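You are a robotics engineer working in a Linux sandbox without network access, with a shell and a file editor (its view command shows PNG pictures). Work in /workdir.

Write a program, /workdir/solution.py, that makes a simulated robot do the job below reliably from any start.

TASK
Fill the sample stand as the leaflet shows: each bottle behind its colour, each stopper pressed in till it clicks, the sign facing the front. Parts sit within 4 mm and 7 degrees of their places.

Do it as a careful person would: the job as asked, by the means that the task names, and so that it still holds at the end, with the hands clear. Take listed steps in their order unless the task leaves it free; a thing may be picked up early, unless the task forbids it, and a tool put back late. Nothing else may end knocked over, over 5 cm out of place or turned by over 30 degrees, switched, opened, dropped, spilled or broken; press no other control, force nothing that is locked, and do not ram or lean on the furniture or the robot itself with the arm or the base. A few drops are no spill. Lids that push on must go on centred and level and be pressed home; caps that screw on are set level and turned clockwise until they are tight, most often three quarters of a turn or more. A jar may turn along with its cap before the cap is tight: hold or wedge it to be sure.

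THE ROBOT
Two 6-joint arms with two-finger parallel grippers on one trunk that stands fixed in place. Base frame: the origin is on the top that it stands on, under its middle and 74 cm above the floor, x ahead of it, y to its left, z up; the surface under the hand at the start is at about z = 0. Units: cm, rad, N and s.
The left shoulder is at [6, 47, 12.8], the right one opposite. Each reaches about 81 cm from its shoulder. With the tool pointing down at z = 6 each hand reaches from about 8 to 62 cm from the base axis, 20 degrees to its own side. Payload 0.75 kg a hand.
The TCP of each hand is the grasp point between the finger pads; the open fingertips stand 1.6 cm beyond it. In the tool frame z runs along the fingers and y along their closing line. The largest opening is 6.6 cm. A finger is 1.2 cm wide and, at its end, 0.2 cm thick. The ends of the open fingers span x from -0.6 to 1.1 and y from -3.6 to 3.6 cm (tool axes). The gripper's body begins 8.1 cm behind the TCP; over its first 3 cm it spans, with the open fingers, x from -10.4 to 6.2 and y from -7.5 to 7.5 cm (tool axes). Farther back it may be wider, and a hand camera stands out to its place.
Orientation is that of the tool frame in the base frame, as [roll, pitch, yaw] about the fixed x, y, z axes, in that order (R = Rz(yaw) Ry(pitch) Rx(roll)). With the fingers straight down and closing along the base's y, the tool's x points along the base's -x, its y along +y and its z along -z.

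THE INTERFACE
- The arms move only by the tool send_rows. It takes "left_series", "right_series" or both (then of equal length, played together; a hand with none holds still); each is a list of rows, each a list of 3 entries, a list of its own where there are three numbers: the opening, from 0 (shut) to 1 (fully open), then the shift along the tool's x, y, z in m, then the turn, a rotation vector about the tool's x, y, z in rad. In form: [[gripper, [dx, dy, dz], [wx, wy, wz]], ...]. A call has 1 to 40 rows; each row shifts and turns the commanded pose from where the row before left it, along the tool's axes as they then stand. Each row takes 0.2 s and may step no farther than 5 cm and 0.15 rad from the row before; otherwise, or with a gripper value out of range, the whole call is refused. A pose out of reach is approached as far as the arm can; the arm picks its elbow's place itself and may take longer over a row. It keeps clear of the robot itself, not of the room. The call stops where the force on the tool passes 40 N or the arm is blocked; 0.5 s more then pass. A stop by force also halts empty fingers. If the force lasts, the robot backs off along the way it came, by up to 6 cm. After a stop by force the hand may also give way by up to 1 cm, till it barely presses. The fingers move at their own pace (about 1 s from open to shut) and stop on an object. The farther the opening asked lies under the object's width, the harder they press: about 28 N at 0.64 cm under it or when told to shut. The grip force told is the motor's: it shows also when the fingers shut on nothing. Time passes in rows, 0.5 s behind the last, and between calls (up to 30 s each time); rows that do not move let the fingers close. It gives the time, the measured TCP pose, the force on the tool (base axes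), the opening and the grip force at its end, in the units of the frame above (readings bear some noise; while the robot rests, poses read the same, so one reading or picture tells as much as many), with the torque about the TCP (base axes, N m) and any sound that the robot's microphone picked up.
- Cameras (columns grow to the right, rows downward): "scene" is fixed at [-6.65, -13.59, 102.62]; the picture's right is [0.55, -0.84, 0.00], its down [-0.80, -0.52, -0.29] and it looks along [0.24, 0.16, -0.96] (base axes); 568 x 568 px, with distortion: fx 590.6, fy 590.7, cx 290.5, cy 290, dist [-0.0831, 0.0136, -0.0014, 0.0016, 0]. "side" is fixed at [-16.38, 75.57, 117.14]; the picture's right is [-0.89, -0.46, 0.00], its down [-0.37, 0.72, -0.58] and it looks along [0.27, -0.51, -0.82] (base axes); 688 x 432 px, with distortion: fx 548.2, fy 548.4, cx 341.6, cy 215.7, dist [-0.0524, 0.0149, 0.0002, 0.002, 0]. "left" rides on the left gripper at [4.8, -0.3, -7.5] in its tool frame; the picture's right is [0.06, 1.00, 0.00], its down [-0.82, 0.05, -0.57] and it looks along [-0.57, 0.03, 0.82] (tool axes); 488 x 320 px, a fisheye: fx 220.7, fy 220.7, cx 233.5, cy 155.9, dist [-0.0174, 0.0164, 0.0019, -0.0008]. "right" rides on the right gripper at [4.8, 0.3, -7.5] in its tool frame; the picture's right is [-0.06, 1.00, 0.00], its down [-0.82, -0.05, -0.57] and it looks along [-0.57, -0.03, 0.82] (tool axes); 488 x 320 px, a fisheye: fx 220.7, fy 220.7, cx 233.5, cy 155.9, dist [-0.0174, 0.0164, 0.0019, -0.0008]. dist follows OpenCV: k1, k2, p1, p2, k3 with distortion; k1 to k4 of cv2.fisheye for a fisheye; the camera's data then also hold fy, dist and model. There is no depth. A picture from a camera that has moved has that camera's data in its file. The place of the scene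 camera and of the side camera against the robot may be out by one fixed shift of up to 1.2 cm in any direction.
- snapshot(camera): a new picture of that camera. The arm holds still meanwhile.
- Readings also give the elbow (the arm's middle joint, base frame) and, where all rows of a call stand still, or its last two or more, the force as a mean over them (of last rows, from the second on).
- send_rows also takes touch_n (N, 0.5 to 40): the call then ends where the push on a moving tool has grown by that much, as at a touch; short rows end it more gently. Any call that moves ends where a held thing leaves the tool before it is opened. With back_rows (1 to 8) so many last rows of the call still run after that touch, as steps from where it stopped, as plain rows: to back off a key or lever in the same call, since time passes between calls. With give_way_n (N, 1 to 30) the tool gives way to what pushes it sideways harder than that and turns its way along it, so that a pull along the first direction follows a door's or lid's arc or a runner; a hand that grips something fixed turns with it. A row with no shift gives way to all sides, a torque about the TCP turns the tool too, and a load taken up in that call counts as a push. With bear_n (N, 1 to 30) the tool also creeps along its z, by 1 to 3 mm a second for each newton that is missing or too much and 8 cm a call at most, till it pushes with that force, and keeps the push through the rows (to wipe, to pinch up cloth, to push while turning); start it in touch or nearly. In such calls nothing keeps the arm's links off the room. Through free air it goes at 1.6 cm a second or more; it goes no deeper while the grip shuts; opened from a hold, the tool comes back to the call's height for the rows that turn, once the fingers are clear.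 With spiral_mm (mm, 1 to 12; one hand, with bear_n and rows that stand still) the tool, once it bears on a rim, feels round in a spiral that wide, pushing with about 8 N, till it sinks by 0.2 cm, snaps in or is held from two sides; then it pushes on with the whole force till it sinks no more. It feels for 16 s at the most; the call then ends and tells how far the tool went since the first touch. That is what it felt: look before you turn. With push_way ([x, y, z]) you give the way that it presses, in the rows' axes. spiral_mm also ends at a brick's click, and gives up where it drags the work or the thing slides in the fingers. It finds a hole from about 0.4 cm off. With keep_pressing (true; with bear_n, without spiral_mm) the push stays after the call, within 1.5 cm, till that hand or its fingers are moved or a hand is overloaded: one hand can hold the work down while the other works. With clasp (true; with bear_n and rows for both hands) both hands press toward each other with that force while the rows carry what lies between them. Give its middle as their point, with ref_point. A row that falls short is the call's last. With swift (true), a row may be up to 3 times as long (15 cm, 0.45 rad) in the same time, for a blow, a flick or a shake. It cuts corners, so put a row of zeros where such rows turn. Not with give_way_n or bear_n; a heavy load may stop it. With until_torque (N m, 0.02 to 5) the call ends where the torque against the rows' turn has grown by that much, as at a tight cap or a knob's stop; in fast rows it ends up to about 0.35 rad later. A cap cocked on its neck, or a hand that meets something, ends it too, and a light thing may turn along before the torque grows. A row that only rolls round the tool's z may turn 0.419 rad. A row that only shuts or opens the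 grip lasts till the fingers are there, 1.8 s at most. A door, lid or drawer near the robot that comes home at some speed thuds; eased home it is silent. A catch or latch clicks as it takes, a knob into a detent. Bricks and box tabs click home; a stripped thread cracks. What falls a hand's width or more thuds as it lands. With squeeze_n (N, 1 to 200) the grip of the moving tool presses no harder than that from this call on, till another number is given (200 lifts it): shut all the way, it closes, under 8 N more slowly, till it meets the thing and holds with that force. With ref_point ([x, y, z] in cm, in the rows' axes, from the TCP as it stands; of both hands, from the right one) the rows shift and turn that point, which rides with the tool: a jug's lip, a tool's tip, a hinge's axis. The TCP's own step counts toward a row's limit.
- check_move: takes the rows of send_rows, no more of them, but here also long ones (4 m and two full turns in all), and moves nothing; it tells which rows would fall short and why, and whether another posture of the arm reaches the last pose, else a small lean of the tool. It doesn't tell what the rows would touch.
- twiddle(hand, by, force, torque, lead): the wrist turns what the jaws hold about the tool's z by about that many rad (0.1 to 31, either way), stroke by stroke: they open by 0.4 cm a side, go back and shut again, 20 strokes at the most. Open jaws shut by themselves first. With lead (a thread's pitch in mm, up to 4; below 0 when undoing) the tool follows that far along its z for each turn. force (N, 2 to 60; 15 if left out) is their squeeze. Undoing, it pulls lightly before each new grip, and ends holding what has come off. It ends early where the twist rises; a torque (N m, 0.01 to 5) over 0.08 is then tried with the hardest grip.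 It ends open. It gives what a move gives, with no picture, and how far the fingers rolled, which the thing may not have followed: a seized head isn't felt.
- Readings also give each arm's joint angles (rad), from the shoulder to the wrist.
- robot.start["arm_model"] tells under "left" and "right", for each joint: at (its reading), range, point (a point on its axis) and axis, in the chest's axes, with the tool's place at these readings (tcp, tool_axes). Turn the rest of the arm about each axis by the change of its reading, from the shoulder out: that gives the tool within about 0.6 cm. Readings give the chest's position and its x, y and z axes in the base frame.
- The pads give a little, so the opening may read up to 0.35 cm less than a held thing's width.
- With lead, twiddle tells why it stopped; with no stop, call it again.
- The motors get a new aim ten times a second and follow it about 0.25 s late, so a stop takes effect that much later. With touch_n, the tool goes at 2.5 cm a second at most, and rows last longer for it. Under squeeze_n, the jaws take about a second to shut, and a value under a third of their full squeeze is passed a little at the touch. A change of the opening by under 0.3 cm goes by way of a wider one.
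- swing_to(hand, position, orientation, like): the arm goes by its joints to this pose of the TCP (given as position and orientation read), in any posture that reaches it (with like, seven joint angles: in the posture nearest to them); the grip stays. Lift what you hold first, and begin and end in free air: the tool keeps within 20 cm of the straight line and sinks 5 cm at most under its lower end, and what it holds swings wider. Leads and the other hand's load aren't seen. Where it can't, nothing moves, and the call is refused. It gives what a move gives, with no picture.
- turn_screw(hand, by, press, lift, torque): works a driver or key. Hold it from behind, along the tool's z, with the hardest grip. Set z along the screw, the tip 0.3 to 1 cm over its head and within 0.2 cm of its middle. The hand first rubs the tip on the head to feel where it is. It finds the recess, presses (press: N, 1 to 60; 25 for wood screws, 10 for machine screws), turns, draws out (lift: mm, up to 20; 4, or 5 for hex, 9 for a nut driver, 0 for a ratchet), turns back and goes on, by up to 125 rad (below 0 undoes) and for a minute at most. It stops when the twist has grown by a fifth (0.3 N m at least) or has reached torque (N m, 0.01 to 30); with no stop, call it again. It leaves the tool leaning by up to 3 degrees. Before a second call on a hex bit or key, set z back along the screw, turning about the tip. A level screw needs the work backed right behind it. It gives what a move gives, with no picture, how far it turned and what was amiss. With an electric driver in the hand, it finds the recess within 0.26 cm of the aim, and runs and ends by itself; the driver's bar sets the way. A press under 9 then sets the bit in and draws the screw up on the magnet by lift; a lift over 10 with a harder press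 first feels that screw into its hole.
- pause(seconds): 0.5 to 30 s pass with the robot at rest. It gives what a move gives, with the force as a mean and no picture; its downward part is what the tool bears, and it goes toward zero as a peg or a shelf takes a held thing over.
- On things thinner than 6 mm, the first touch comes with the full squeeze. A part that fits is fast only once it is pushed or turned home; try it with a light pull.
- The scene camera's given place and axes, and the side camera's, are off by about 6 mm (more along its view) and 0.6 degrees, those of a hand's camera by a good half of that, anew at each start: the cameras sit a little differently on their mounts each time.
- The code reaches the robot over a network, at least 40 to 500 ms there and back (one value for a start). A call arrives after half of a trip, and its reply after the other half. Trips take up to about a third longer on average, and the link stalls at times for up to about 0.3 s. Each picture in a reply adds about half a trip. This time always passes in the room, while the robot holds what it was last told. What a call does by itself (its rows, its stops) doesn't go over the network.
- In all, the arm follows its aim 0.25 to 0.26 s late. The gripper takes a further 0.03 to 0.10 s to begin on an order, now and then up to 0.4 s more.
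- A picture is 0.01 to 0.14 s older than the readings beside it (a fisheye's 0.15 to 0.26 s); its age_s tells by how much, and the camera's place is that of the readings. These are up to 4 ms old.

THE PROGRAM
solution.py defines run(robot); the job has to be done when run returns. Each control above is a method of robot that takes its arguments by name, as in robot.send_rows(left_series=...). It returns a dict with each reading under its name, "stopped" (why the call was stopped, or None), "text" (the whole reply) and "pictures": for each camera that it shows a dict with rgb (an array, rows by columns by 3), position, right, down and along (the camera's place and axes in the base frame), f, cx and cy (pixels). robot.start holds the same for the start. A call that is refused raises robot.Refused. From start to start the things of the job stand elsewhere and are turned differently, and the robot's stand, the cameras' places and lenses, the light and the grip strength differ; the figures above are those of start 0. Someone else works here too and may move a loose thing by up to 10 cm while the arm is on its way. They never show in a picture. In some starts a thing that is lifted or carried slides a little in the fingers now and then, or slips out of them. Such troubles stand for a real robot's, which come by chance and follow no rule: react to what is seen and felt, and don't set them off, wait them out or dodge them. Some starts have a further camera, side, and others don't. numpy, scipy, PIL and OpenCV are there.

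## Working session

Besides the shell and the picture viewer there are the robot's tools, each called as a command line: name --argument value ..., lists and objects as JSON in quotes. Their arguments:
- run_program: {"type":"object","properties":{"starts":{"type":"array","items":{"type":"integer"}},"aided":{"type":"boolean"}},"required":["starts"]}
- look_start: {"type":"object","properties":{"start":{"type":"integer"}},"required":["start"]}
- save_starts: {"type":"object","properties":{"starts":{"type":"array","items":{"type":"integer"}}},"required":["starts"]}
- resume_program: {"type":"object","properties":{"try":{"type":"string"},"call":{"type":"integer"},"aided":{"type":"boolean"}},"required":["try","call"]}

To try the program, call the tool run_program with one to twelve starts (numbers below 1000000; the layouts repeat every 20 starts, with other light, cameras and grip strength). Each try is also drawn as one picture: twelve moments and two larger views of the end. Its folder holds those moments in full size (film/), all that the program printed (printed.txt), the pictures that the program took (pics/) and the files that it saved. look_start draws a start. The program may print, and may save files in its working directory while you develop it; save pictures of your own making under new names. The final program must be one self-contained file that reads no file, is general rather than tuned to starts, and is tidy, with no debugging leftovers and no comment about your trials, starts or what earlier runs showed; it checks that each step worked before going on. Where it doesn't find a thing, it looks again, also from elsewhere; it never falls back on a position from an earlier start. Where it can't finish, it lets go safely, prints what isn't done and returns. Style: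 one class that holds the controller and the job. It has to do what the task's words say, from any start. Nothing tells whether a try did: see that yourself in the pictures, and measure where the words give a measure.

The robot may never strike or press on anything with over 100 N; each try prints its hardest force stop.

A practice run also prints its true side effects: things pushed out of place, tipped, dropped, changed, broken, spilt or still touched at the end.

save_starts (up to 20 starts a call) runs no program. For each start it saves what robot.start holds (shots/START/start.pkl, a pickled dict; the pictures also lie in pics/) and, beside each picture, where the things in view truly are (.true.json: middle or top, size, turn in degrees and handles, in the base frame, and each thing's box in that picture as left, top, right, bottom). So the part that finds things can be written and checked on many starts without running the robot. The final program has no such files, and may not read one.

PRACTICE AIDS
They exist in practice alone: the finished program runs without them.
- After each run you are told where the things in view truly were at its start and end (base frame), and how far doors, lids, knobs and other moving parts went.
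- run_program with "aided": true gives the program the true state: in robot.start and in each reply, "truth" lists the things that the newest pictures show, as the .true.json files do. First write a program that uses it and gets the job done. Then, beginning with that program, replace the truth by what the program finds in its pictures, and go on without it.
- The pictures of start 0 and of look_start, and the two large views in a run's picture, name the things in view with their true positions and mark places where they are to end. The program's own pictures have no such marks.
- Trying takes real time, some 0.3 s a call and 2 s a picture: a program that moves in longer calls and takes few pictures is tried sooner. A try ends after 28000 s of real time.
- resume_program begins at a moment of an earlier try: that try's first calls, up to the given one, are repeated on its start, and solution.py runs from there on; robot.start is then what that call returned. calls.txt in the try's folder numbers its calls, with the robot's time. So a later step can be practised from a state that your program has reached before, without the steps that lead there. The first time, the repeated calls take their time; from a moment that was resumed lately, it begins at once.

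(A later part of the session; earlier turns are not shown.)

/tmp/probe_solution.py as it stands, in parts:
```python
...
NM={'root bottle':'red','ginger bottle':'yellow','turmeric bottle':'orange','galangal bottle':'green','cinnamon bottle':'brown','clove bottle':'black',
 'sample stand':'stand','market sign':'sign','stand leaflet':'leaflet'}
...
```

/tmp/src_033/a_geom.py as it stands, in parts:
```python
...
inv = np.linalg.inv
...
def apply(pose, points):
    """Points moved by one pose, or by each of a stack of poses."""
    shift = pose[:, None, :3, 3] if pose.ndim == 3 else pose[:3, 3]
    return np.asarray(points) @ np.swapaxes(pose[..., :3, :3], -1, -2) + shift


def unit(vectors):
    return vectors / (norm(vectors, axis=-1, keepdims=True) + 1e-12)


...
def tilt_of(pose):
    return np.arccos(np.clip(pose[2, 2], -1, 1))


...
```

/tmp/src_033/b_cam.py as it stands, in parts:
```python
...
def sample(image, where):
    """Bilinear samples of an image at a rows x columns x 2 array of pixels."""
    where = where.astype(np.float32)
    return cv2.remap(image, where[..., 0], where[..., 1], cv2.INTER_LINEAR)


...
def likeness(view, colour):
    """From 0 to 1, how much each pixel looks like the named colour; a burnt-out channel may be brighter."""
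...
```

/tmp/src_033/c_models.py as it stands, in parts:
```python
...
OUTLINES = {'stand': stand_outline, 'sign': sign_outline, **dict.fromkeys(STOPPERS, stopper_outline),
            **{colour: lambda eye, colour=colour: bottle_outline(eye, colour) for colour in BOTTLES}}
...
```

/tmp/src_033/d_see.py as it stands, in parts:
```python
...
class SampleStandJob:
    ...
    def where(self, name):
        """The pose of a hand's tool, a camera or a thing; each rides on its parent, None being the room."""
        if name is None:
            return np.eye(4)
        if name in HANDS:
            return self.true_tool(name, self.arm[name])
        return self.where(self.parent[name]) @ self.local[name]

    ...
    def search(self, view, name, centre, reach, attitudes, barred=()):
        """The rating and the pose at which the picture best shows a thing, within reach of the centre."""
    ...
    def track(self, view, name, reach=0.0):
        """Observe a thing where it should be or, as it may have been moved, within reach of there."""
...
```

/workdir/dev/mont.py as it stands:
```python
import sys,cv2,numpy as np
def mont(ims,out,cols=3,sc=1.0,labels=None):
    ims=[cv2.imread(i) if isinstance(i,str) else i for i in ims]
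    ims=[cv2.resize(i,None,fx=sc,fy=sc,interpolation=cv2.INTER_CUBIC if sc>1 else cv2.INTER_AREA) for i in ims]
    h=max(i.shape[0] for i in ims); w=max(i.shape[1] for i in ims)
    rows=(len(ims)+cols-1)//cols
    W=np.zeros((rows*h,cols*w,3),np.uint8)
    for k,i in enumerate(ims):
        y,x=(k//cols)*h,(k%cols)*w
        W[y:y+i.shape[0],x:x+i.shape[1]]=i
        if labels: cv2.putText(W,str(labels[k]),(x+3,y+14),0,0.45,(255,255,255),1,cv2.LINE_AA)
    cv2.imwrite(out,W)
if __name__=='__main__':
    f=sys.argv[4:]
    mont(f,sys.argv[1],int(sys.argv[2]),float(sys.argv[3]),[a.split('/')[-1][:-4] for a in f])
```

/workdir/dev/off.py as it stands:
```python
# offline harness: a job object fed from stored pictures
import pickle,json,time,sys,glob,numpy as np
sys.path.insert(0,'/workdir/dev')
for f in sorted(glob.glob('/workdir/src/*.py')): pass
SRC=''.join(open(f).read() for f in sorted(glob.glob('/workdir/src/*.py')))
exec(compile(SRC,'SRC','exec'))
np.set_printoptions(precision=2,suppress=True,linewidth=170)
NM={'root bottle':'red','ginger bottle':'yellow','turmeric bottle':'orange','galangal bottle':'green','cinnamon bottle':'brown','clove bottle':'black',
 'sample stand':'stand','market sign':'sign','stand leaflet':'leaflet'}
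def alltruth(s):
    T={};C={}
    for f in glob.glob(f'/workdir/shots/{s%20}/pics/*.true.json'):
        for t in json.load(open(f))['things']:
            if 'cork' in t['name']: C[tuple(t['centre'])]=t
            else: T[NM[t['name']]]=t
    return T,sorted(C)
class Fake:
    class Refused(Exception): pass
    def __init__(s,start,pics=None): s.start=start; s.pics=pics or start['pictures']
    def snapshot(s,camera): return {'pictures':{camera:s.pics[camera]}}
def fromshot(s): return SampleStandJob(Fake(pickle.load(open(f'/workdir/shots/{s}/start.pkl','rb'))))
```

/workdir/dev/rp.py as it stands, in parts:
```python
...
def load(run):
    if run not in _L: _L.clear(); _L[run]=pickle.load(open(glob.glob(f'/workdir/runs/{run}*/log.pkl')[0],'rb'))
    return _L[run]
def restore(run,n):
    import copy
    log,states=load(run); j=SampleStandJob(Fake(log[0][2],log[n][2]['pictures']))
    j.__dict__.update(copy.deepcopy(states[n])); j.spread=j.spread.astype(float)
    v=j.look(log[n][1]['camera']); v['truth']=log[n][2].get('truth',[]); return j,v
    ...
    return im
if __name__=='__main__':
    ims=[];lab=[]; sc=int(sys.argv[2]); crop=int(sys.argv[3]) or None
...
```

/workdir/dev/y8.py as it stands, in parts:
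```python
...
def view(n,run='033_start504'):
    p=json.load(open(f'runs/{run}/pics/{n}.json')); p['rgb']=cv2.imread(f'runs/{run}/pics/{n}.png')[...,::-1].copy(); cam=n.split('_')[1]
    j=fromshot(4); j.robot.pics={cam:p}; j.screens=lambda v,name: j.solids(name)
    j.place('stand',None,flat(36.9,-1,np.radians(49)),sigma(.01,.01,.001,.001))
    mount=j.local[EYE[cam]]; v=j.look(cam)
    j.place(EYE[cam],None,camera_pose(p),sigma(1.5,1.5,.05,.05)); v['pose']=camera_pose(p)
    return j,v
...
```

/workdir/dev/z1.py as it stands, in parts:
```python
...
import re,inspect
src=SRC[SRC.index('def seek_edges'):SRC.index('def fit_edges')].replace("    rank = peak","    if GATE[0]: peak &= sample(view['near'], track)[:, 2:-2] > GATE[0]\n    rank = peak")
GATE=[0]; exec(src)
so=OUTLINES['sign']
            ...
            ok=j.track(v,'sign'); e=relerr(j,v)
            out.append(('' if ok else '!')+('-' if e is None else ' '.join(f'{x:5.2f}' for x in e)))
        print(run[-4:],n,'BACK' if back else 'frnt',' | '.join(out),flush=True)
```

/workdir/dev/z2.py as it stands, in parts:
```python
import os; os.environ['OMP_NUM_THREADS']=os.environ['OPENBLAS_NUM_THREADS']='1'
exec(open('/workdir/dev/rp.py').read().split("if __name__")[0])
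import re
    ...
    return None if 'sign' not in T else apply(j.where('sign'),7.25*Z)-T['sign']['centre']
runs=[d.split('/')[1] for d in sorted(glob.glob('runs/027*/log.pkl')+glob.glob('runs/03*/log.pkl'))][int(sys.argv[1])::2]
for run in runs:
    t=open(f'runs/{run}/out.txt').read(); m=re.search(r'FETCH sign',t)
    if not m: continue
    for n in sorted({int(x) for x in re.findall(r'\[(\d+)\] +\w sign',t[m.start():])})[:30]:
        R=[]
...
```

```bash
cd /workdir; sed -n '/^\[409\] FETCH sign/,$p' runs/034_start506/out.txt | grep -v ' r stand\| l stand\|settled' | cut -c1-190 | head -70
```

```text
[409] FETCH sign t=870.2
[412]     r sign ok 94/0.59 38/0.24 92/0.58 84/0.53 50/0.37 45/0.35 118/0.87 d=2.38 MOVED  err [0.2 1.45 -0.18] tilt 4.5/6 dyaw 1.4
[412] GRASP right sign [28.63 3.55 15.84 0.86 0.53] t=883.5
[417]     r sign ok 70/0.88 4/0.06 59/0.80 60/0.81 60/0.82 33/0.57 d=0.17   err [0.27 1.59 -0.25] tilt 5.1/6 dyaw 0.7
[419]   lowered right -0.07 F [0.5 1.3 1.9]
[421] DELIVER right sign t=906.2
[422] SEND_OBSERVER right [27.64 2.67 15.33 0.84 0.45] [30.45 5.86 2.06 0.84 3.14] t=908.5
[424]     l sign FAIL 20/0.16 16/0.12 17/0.14 45/0.38 19/0.17 19/0.15 29/0.25 16/0.13 25/0.24 15/0.12 d=0.00   err [1.09 2.42 2.64] tilt 0.8/3 dyaw 1.3
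[425]     r sign FAIL 21/0.66 21/0.48 30/0.62 13/0.59 26/0.59 15/0.60 11/0.58 21/0.41 0/0.00 22/0.35 d=0.00   err [1.1 2.38 2.64] tilt 0.8/3 dyaw 1.3
[425] INSERT right sign [27.64 2.67 15.33 0.84 0.45] t=915.3
[431]     l sign ok 28/0.23 61/0.51 53/0.48 16/0.15 22/0.20 21/0.19 23/0.22 21/0.20 24/0.26 14/0.14 d=0.94   err [0.95 2.81 1.64] tilt 0.9/7 dyaw 0.7
[432]     r sign FAIL 11/0.38 24/0.65 24/0.62 12/0.55 14/0.70 12/0.46 13/0.62 11/0.26 10/0.62 15/0.27 d=0.00   err [0.95 2.81 1.64] tilt 0.9/7 dyaw 0.7
[437]     l sign ok 57/0.48 58/0.49 24/0.32 22/0.19 57/0.49 23/0.20 43/0.46 26/0.24 19/0.23 12/0.12 d=0.23   err [1.11 2.61 1.38] tilt 0.8/7 dyaw 0.3
[438]     r sign FAIL 18/0.62 19/0.73 25/0.58 17/0.55 19/0.63 17/0.57 16/0.73 20/0.42 9/0.53 22/0.31 d=0.00   err [1.11 2.61 1.38] tilt 0.8/7 dyaw 0.3
[443]     l sign ok 60/0.53 57/0.48 25/0.33 21/0.18 55/0.47 58/0.51 37/0.40 22/0.21 17/0.20 14/0.14 d=0.12   err [1.08 2.75 1.38] tilt 0.3/7 dyaw -0.5
[444]     r sign FAIL 22/0.76 20/0.65 16/0.44 18/0.55 17/0.59 19/0.56 16/0.67 20/0.47 9/0.50 21/0.33 d=0.00   err [1.08 2.75 1.38] tilt 0.3/7 dyaw -0.5
[444]   OVER sign est miss [-0.04 0.04 2.47] rel err [2.11 0.17 1.38]
     [445] stopped in row 3 (right hand): touch
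[445]   lowered right 2.49 F [0.3 -0.6 -0.7]
[447]     l sign FAIL 24/0.22 23/0.20 37/0.30 23/0.21 23/0.21 15/0.13 22/0.19 17/0.17 21/0.21 13/0.12 d=0.00   err [1.23 2.75 1.53] tilt 0.1/7 dyaw 0.4
[448]     r sign FAIL 18/0.60 18/0.53 19/0.50 21/0.70 20/0.65 21/0.66 16/0.70 18/0.43 9/0.50 26/0.38 d=0.00   err [1.49 2.6 1.53] tilt 0.3/7 dyaw 0.1
[453]     l sign ok 53/0.45 58/0.49 26/0.36 20/0.17 51/0.43 26/0.22 45/0.48 21/0.20 18/0.21 16/0.16 d=0.39   err [0.98 2.55 1.05] tilt 0.4/5 dyaw -0.3
[454]     r sign FAIL 16/0.64 18/0.53 27/0.66 16/0.57 17/0.57 15/0.58 15/0.65 19/0.42 0/0.00 19/0.27 d=0.00   err [0.98 2.55 1.05] tilt 0.4/5 dyaw -0.3
[459]     l sign ok 17/0.15 76/0.64 39/0.50 21/0.18 107/0.91 21/0.18 34/0.36 22/0.20 18/0.21 17/0.16 d=1.61 MOVED  err [-0.01 1.16 -0.12] tilt 1.1/1 dyaw -1.1
[460]     r sign ok 25/0.74 27/0.71 27/0.63 28/0.76 27/0.69 24/0.73 15/0.62 21/0.32 10/0.48 28/0.41 d=0.06   err [-0.02 1.08 -0.07] tilt 0.7/1 dyaw -0.1
[465]     l sign ok 100/0.82 45/0.45 26/0.31 69/0.58 101/0.82 76/0.63 27/0.28 16/0.15 13/0.15 13/0.12 d=0.27   err [-0.33 1.03 -0.27] tilt 1.3/1 dyaw 0.4
[466]     r sign ok 16/0.70 28/0.74 26/0.72 17/0.74 27/0.75 24/0.77 14/0.61 23/0.40 11/0.55 39/0.47 d=0.02   err [-0.27 0.98 -0.19] tilt 1.2/1 dyaw 0.4
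[470]     l sign ok 68/0.56 72/0.58 30/0.35 71/0.60 101/0.82 76/0.62 26/0.26 23/0.21 13/0.15 11/0.11 d=0.50 MOVED  err [-0.62 0.78 -0.44] tilt 1.4/0 dyaw -0.9
[471]     r sign ok 54/0.83 22/0.59 18/0.49 52/0.84 28/0.78 52/0.84 25/0.71 48/0.62 6/0.29 25/0.38 d=0.15   err [-0.6 0.64 -0.53] tilt 0.5/0 dyaw -0.4
[475]     l sign ok 66/0.56 64/0.52 66/0.51 54/0.44 50/0.40 81/0.67 18/0.17 19/0.18 13/0.14 12/0.11 d=0.14   err [-0.6 0.71 -0.41] tilt 0.1/1 dyaw 0.5
[476]     r sign ok 25/0.78 33/0.75 53/0.82 54/0.89 57/0.89 28/0.80 17/0.65 27/0.46 15/0.62 47/0.57 d=0.02   err [-0.59 0.68 -0.41] tilt 0.1/1 dyaw 0.7
[476]   OVER sign est miss [0.06 0.03 3.27] rel err [-0.58 0.01 -0.42]
     [477] stopped in row 11 (right hand): touch
     [478] stopped in row 3 (right hand): touch
[478]   lowered right 0.24 F [-1.8 -2.2 -1.6]
[478] RELEASE right sign stand t=1008.6
[483]     l sign ok 42/0.53 19/0.23 21/0.25 42/0.53 41/0.52 41/0.52 d=0.98 MOVED  err [-1.62 -0.66 -0.32] tilt 6.6/7 dyaw 0.8
[484]     r sign ok 49/0.74 20/0.32 49/0.74 45/0.71 45/0.71 41/0.63 d=0.11   err [-1.69 -0.61 -0.25] tilt 6.4/7 dyaw 0.3
[484] FETCH sign t=1018.4
[487]     r sign ok 91/0.57 35/0.22 94/0.60 92/0.59 47/0.37 24/0.36 115/0.86 d=2.80 MOVED  err [0.3 1.25 0.38] tilt 4.1/7 dyaw 1.8
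[487] GRASP right sign [29.18 3.58 16.44 0.87 0.52] t=1032.3
[491]     r sign ok 66/0.87 14/0.23 60/0.80 60/0.81 60/0.81 22/0.32 d=0.64   err [0.24 1.63 -0.12] tilt 4.7/7 dyaw 1.0
[494]     r sign ok 74/0.90 8/0.12 62/0.86 59/0.82 62/0.86 11/0.17 d=0.06   err [0.25 1.68 -0.16] tilt 4.9/7 dyaw 0.9
[495]   lowered right -0.02 F [0.2 0.4 1.9]
[497] DELIVER right sign t=1055.1
[498] SEND_OBSERVER right [27.77 2.75 15.38 0.85 0.45] [30.5 5.87 2.06 0.85 3.14] t=1057.4
[500]     l sign ok 103/0.93 15/0.13 15/0.12 103/0.93 43/0.39 74/0.60 26/0.23 26/0.21 18/0.17 15/0.12 d=0.65   err [0.02 1.18 -0.01] tilt 1.3/2 dyaw 1.0
[501]     r sign FAIL 15/0.68 18/0.86 9/0.30 17/0.81 17/0.77 18/0.86 10/0.53 29/0.60 0/0.00 24/0.40 d=0.00   err [0.05 1.24 0.02] tilt 1.3/2 dyaw 1.1
[501] INSERT right sign [27.77 2.75 15.38 0.85 0.45] t=1064.2
[505]     l sign ok 82/0.71 74/0.62 36/0.47 82/0.72 97/0.83 83/0.72 22/0.22 23/0.21 18/0.20 20/0.20 d=0.11   err [0.01 1.16 0.02] tilt 0.3/0 dyaw 0.9
[506]     r sign FAIL 17/0.81 17/0.85 10/0.33 18/0.90 17/0.81 17/0.77 0/0.00 28/0.57 0/0.00 20/0.32 d=0.00   err [-0.09 1.26 0.02] tilt 0.3/0 dyaw 0.9
[511]     l sign ok 84/0.72 78/0.66 72/0.64 83/0.73 99/0.85 84/0.72 27/0.27 22/0.21 14/0.16 18/0.18 d=0.03   err [-0.06 1.17 0.02] tilt 0.3/1 dyaw 0.7
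[512]     r sign FAIL 14/0.74 15/0.71 15/0.60 12/0.67 17/0.81 14/0.70 9/0.50 19/0.40 0/0.00 16/0.27 d=0.00   err [-0.06 1.17 0.02] tilt 0.3/1 dyaw 0.7
[512]   OVER sign est miss [-0.1 0.07 3.11] rel err [0.1 -0.07 0.01]
     [513] stopped in row 10 (right hand): touch
[513]   lowered right -0.08 F [-0.8 0.4 0.1]
[513] RELEASE right sign stand t=1087.7
[518]     l sign ok 72/0.85 72/0.85 71/0.84 72/0.85 72/0.85 72/0.84 d=0.06   err [-0.12 1.25 0.01] tilt 0.2/0 dyaw 0.7
[519]     r sign ok 66/0.82 10/0.14 66/0.82 66/0.82 66/0.82 21/0.29 d=0.06   err [-0.09 1.21 0.01] tilt 0.4/0 dyaw 0.6
```

```bash
cd /workdir; cat > dev/z3.py <<'E'
import os; os.environ['OMP_NUM_THREADS']=os.environ['OPENBLAS_NUM_THREADS']='1'
exec(open('/workdir/dev/rp.py').read().split("if __name__")[0])
import re
base=SRC[SRC.index('def seek_edges'):SRC.index('def fit_edges')]
exec(base.replace("    rank = peak","    if GATE[0]: peak &= sample(view['near'], track)[:, 2:-2] > GATE[0]\n    rank = peak")); GATE=[0]
so=OUTLINES['sign']
def nofoot(eye):
    m=so(eye); return m[m[:,2]>0.1]
runs=[d.split('/')[1] for d in sorted(glob.glob('runs/027*/log.pkl')+glob.glob('runs/03*/log.pkl'))][int(sys.argv[1])::2]
for run in runs:
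    t=open(f'runs/{run}/out.txt').read(); m=re.search(r'FETCH sign',t)
    if not m: continue
    log,st=load(run)
    for n in sorted({int(x) for x in re.findall(r'\[(\d+)\] +\w sign',t[m.start():])})[:30]:
        out=[]
        for gate,nf in ((0,0),(1,0),(0,1)):
            j,v=restore(run,n)
            if 'sign' not in j.local or unit(apply(inv(j.where('sign')),v['pose'][:3,3])-7.25*Z)[1]<0.3: break
            T={NM.get(x['name']):x for k in range(n+1) for x in log[k][2].get('truth',[])}
            GATE[0]=0; j.track(v,'stand'); OUTLINES['sign']=nofoot if nf else so; par=j.parent['sign']; z=j.where('sign')[2,3]
            v['near']=cv2.dilate(likeness(v,'purple').astype(np.float32),cv2.getStructuringElement(cv2.MORPH_ELLIPSE,(5,5))); GATE[0]=.4*gate
            ok=j.track(v,'sign',0 if par else 2)
            e=((apply(j.where('sign'),7.25*Z)-T['sign']['centre'])-(apply(j.where('stand'),2*Z)-T['stand']['centre']))@j.where('sign')[:3,:3]
            out.append((' ' if ok else '!')+' '.join(f'{x:5.2f}' for x in e)+f' {np.degrees(tilt_of(j.where("sign")))-T["sign"]["tilt"]:4.1f}')
        if out: print(run[-4:],n,f'{str(par):5s} z{z:4.1f}',' | '.join(out),flush=True)
E
(python dev/z3.py 0 > /tmp/z0.txt 2>&1 & python dev/z3.py 1 > /tmp/z1.txt 2>&1; wait); cat /tmp/z0.txt /tmp/z1.txt
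```

```text
1106 395 right z12.8  -0.03 -0.14 -0.03  0.2 |  -0.03 -0.14 -0.03  0.2 |  -0.02 -0.09 -0.05  0.0
1106 402 right z 4.9  -0.25  0.17 -0.10  0.9 |  -0.01  0.01  0.10  0.4 |  -0.02  0.04  0.08  0.5
1106 408 right z 4.6  -0.10 -0.19 -0.07 -0.5 |  -0.11 -0.19 -0.07 -0.5 |  -0.09 -0.17 -0.13 -0.7
1106 414 right z 5.5  -0.05 -0.04  0.00  0.5 |  -0.05 -0.04  0.00  0.5 |  -0.05 -0.03 -0.02  0.5
1106 420 right z 4.6  -0.17 -0.08 -0.25  0.5 |  -0.04 -0.13 -0.04  0.3 |  -0.04 -0.13 -0.05  0.3
1106 423 right z 5.0  -0.13 -0.10 -0.14  0.2 |  -0.13 -0.10 -0.14  0.2 |  -0.13 -0.09 -0.15  0.2
1106 428 right z 6.8  -0.01 -0.09 -0.06  0.5 |  -0.01 -0.09 -0.05  0.5 |  -0.00 -0.08 -0.07  0.4
1106 434 right z 5.1  -0.10 -0.08  0.02  0.2 |  -0.10 -0.08  0.02  0.2 |  -0.11 -0.06 -0.01  0.3
1106 439 right z 7.1  -0.04 -0.10 -0.07  0.3 |  -0.04 -0.10 -0.06  0.3 |  -0.04 -0.09 -0.08  0.4
1106 445 right z 5.3  -0.06 -0.06 -0.01  0.3 |  -0.06 -0.06 -0.01  0.3 |  -0.06 -0.04 -0.03  0.3
1106 448 right z 5.1  -0.03 -0.05 -0.01  0.4 |  -0.03 -0.05 -0.00  0.4 |  -0.02 -0.06  0.00  0.3
1106 453 right z 6.7  -0.09 -0.11 -0.08 -0.4 |  -0.08 -0.12 -0.08 -0.4 |  -0.09 -0.10 -0.10 -0.3
1106 458 right z 4.8  -0.18  0.02 -0.22  0.4 |  -0.00 -0.05  0.02  0.0 |  -0.01 -0.04  0.00  0.1
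1106 464 right z 5.0  -0.09 -0.07 -0.01 -0.6 |  -0.08 -0.07 -0.01 -0.6 |  -0.10 -0.05 -0.05 -0.6
1112 349 right z14.2   0.08 -0.20 -0.45  1.0 |   0.07 -0.19 -0.43  1.0 |   0.05 -0.00 -0.29  0.6
t318 1008 right z13.6   0.01 -0.07  0.02 -0.4 |   0.01 -0.07  0.02 -0.4 |   0.03  0.02 -0.02 -0.5
t318 1013 right z 5.2   0.05  0.11 -0.11  0.2 |   0.05  0.10 -0.11  0.2 |   0.06  0.05 -0.10  0.2
t318 1021 stand z 2.0   0.05  0.15  0.00  0.5 |   0.05  0.15  0.00  0.5 |   0.05  0.15  0.00  0.5
t322 623 right z14.2 !-0.63  0.00 -0.50 -9.5 |  -0.07 -0.20 -0.09  0.5 | !-0.63  0.00 -0.50 -9.5
t326 454 right z12.4  -0.16  0.48  0.16 -2.8 |  -0.16  0.48  0.16 -2.8 |  -0.14  0.52  0.12 -2.9
t326 460 right z 5.3  -0.06  0.06  0.06 -0.7 |  -0.06  0.05  0.06 -0.7 |  -0.07  0.12  0.03 -0.6
t326 466 right z 4.6  -0.16  0.03 -0.10  0.8 |  -0.00 -0.01  0.05  0.7 |  -0.00 -0.01  0.05  0.7
t326 470 right z 5.0  -0.05  0.03 -0.05 -0.8 |  -0.05  0.03 -0.04 -0.8 |  -0.08  0.04 -0.08 -0.8
t326 475 right z 6.5  -0.01  0.03 -0.04  0.1 |  -0.01  0.03 -0.04  0.1 |   0.01  0.05 -0.06  0.2
t326 481 right z 4.2  -0.07  0.10 -0.16 -0.0 |  -0.01  0.05 -0.10  0.0 |   0.00  0.04 -0.08  0.0
t326 485 right z 5.0  -0.03  0.01 -0.03  0.2 |  -0.03  0.00 -0.03  0.2 |  -0.03  0.02 -0.04  0.1
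t326 491 right z 5.4  -0.08 -0.03 -0.08  0.2 |  -0.08 -0.03 -0.08  0.2 |  -0.08 -0.02 -0.09  0.3
t326 498 stand z 2.1   0.01  0.18  0.00  0.7 |   0.01  0.17  0.00  0.7 |   0.01  0.18  0.00  0.7
t432 449 right z14.0   0.24 -0.23 -0.59  0.8 | ! 0.26  0.03 -0.31 -0.7 |   0.21 -0.02 -0.42 -0.1
t438 362 right z13.7  -0.02  0.12 -0.02  0.6 |  -0.03  0.06 -0.02  0.7 |  -0.01  0.14 -0.03  0.5
t438 369 right z 5.4  -0.08 -0.05  0.01  0.5 |  -0.08 -0.06  0.01  0.5 |  -0.06  0.05  0.02  0.2
t438 376 stand z 2.1   0.02  0.05  0.00  0.3 |   0.03  0.05  0.00  0.4 |   0.02  0.05  0.00  0.3
t506 386 right z12.5   0.05 -0.16  0.05  0.5 |   0.05 -0.16  0.05  0.5 |   0.05 -0.10  0.04  0.3
t506 392 right z 5.2  -0.56  0.13 -0.36  1.0 |   0.05 -0.03  0.05  0.2 |   0.03 -0.01  0.03  0.2
t506 398 right z 4.7  -0.66  0.19 -0.48 -0.0 |  -0.04  0.02  0.03 -0.6 |  -0.23  0.10 -0.10  0.3
t506 408 stand z 2.1  -1.84 -0.04 -0.09  0.6 | !-1.11  0.05 -1.00 -5.8 |  -1.84 -0.04 -0.09  0.6
t506 424 right z14.1 ! 1.94 -0.09  2.61 -2.2 | ! 1.94 -0.09  2.61 -2.2 |   2.10 -0.16  3.42  0.7
t506 431 right z 5.7   2.07  0.31  1.65 -6.1 | ! 2.32  0.12  2.53 -6.2 | ! 2.32  0.12  2.53 -6.2
t506 437 right z 4.7   2.00  0.05  1.40 -6.2 | ! 2.08 -0.10  1.57 -6.2 | ! 2.08 -0.10  1.57 -6.2
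t506 443 right z 4.6   2.10  0.17  1.38 -6.7 | ! 2.13  0.07  1.45 -6.8 | ! 2.13  0.07  1.45 -6.8
t506 447 right z 6.8 ! 2.23  0.09  1.53 -6.9 |  -0.06  0.14  0.09  0.5 | ! 2.23  0.09  1.53 -6.9
t506 453 right z 4.8   1.87  0.07  1.05 -4.6 |   0.10  0.01  0.01  0.4 | ! 1.88  0.01  1.45 -4.2
t506 459 right z 4.9   0.18 -0.10 -0.13  0.1 |   0.16 -0.08 -0.10  0.1 |   0.13 -0.08  1.31  0.1
t506 465 right z 4.5  -0.13  0.05 -0.28  0.3 |   0.06 -0.11 -0.10 -0.0 |   0.05 -0.08 -0.13 -0.0
t506 470 right z 4.9  -0.53  0.08 -0.46  1.4 |  -0.08 -0.05 -0.18  0.2 |  -0.12 -0.04 -0.22  0.2
1082 352 right z14.0  -0.12  0.15  0.31  0.6 | !-0.22  0.11  0.23  0.3 |  -0.10  0.10  0.31  0.8
t325 513 right z13.9   0.10 -0.05 -0.07 -0.4 |   0.10 -0.22 -0.39  0.5 |   0.04 -0.01  0.01 -1.0
t504 392 right z12.9  -0.01 -0.00  0.04 -0.4 |  -0.00 -0.00  0.04 -0.4 |  -0.02  0.04  0.03 -0.5
t504 399 right z 4.9   0.08  0.12  0.03  0.3 |   0.08  0.12  0.03  0.3 |   0.08  0.13  0.02  0.3
t504 402 right z 5.0   0.01  0.11  0.06  0.3 |   0.01  0.10  0.06  0.3 |   0.02  0.10  0.06  0.3
t504 409 stand z 2.1   0.01  0.10  0.00  0.7 |   0.00  0.11  0.00  0.7 |   0.01  0.10  0.00  0.7
```

```bash
cd /workdir; ls; ls dev src runs | head -150; grep -n "def sign_outline" -A28 src/*.py
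```

```text
__pycache__
dev
old
pics
runs
shots
solution.py
src
start0
v
dev:
base.py
build.sh
c1.py
chain.py
chain2.py
drop.py
e1.py
e2.py
e3.py
e4.py
e5.py
e6.py
ed.py
err.pkl
ex.py
f1.py
f2.py
f3.py
f4.py
fing.pkl
fitdims.py
fits.pkl
g1.py
g2.py
k0.py
kin.py
lay.py
mock.py
mont.py
off.py
q1.py
q10.py
q11.py
q12.py
q2.py
q20.py
q21.py
q22.py
q23.py
q24.py
q25.py
q26.py
q27.py
q3.py
q4.py
q5.py
q6.py
q7.py
q8.py
q9.py
rec.py
rp.py
rset.py
rt.sh
rtest.py
shotviews.py
slips.py
st.py
sum.py
t1.py
t10.py
t2.py
t3.py
t4.py
t5.py
t6.py
t7.py
t8.py
t9.py
vis.py
vw.py
wrap.py
x1.py
y1.py
y2.py
y3.py
y4.py
y5.py
y6.py
y7.py
y8.py
y9.py
z1.py
z2.py
z3.py

runs:
002_start0
003_start1
003_start11
003_start14
003_start18
003_start3
003_start5
004_start3
005_start18
006_start2
007_start2
008_start11
009_start0
010_start0
010_start1
010_start2
010_start7
011_start20
011_start21
011_start22
011_start25
011_start27
011_start33
012_start20
012_start21
012_start22
012_start25
012_start27
013_start20
014_start25
015_start25
016_start40
016_start41
016_start42
016_start43
016_start44
016_start46
016_start47
016_start48
017_start43
017_start47
017_start49
017_start50
017_start51
017_start52
017_start53
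017_start54
017_start55
017_start56
017_start57
017_start58
018_start49
019_start60
019_start61
019_start62
019_start63
019_start64
019_start65
019_start66
019_start67
019_start68
019_start69
src/c_models.py:129:def sign_outline(eye):
src/c_models.py-130-    """The edges of the board that have the background beside them and, from the front, those of its label."""
src/c_models.py-131-    middle = SIGN_HALF[2] * Z
src/c_models.py-132-    parts = [SIGN_LABEL] if unit(eye - middle)[1] < -0.3 else []
src/c_models.py-133-    for axis in range(3):
src/c_models.py-134-        a, b = (axis + 1) % 3, (axis + 2) % 3
src/c_models.py-135-        for side_a, side_b in grid([-1, 1], [-1, 1]):
src/c_models.py-136-            shown = [side * (eye - middle)[k] > SIGN_HALF[k] for k, side in ((a, side_a), (b, side_b))]
src/c_models.py-137-            if shown[0] != shown[1]:
src/c_models.py-138-                out_a, out_b = side_a * np.eye(3)[a], side_b * np.eye(3)[b]
src/c_models.py-139-                along = np.linspace(-1, 1, int(4 * SIGN_HALF[axis]) + 3) * (SIGN_HALF[axis] - 0.2)
src/c_models.py-140-                points = middle + SIGN_HALF * (out_a + out_b) + np.outer(along, np.eye(3)[axis])
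src/c_models.py-141-                parts.append(edges(points, np.eye(3)[axis], out_b if shown[0] else out_a, FROM_PURPLE, purity=0))
src/c_models.py-142-    model = np.vstack(parts)
src/c_models.py-143-    return model[abs(np.sum(unit(eye - model[:, :3]) * model[:, 3:6], 1)) < 0.93]
src/c_models.py-144-
src/c_models.py-145-
src/c_models.py-146-def finger_lines(opening, side):
src/c_models.py-147-    return (FINGER_LINES + opening / 2 * Y) * (1, side, 1)
src/c_models.py-148-
src/c_models.py-149-
src/c_models.py-150-def mask_hand(view, mount, opening):
src/c_models.py-151-    """Take the fingers and the rim of the lens out of the free part of a hand camera's picture."""
src/c_models.py-152-    rows, columns = np.indices(view['free'].shape)
src/c_models.py-153-    view['free'][np.hypot(columns - view['cx'], rows - view['cy']) > 1.08 * view['f']] = 0
src/c_models.py-154-    for side in (-1, 1):
src/c_models.py-155-        (tip, corner), (_, root), (_, knuckle) = project(view, apply(inv(mount), finger_lines(opening, side)))
src/c_models.py-156-        outside = view['cx'] + side * 300
src/c_models.py-157-        shape = np.int32([tip, corner, root, (root[0], 400), (outside, 400), (outside, knuckle[1] - 18),
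```

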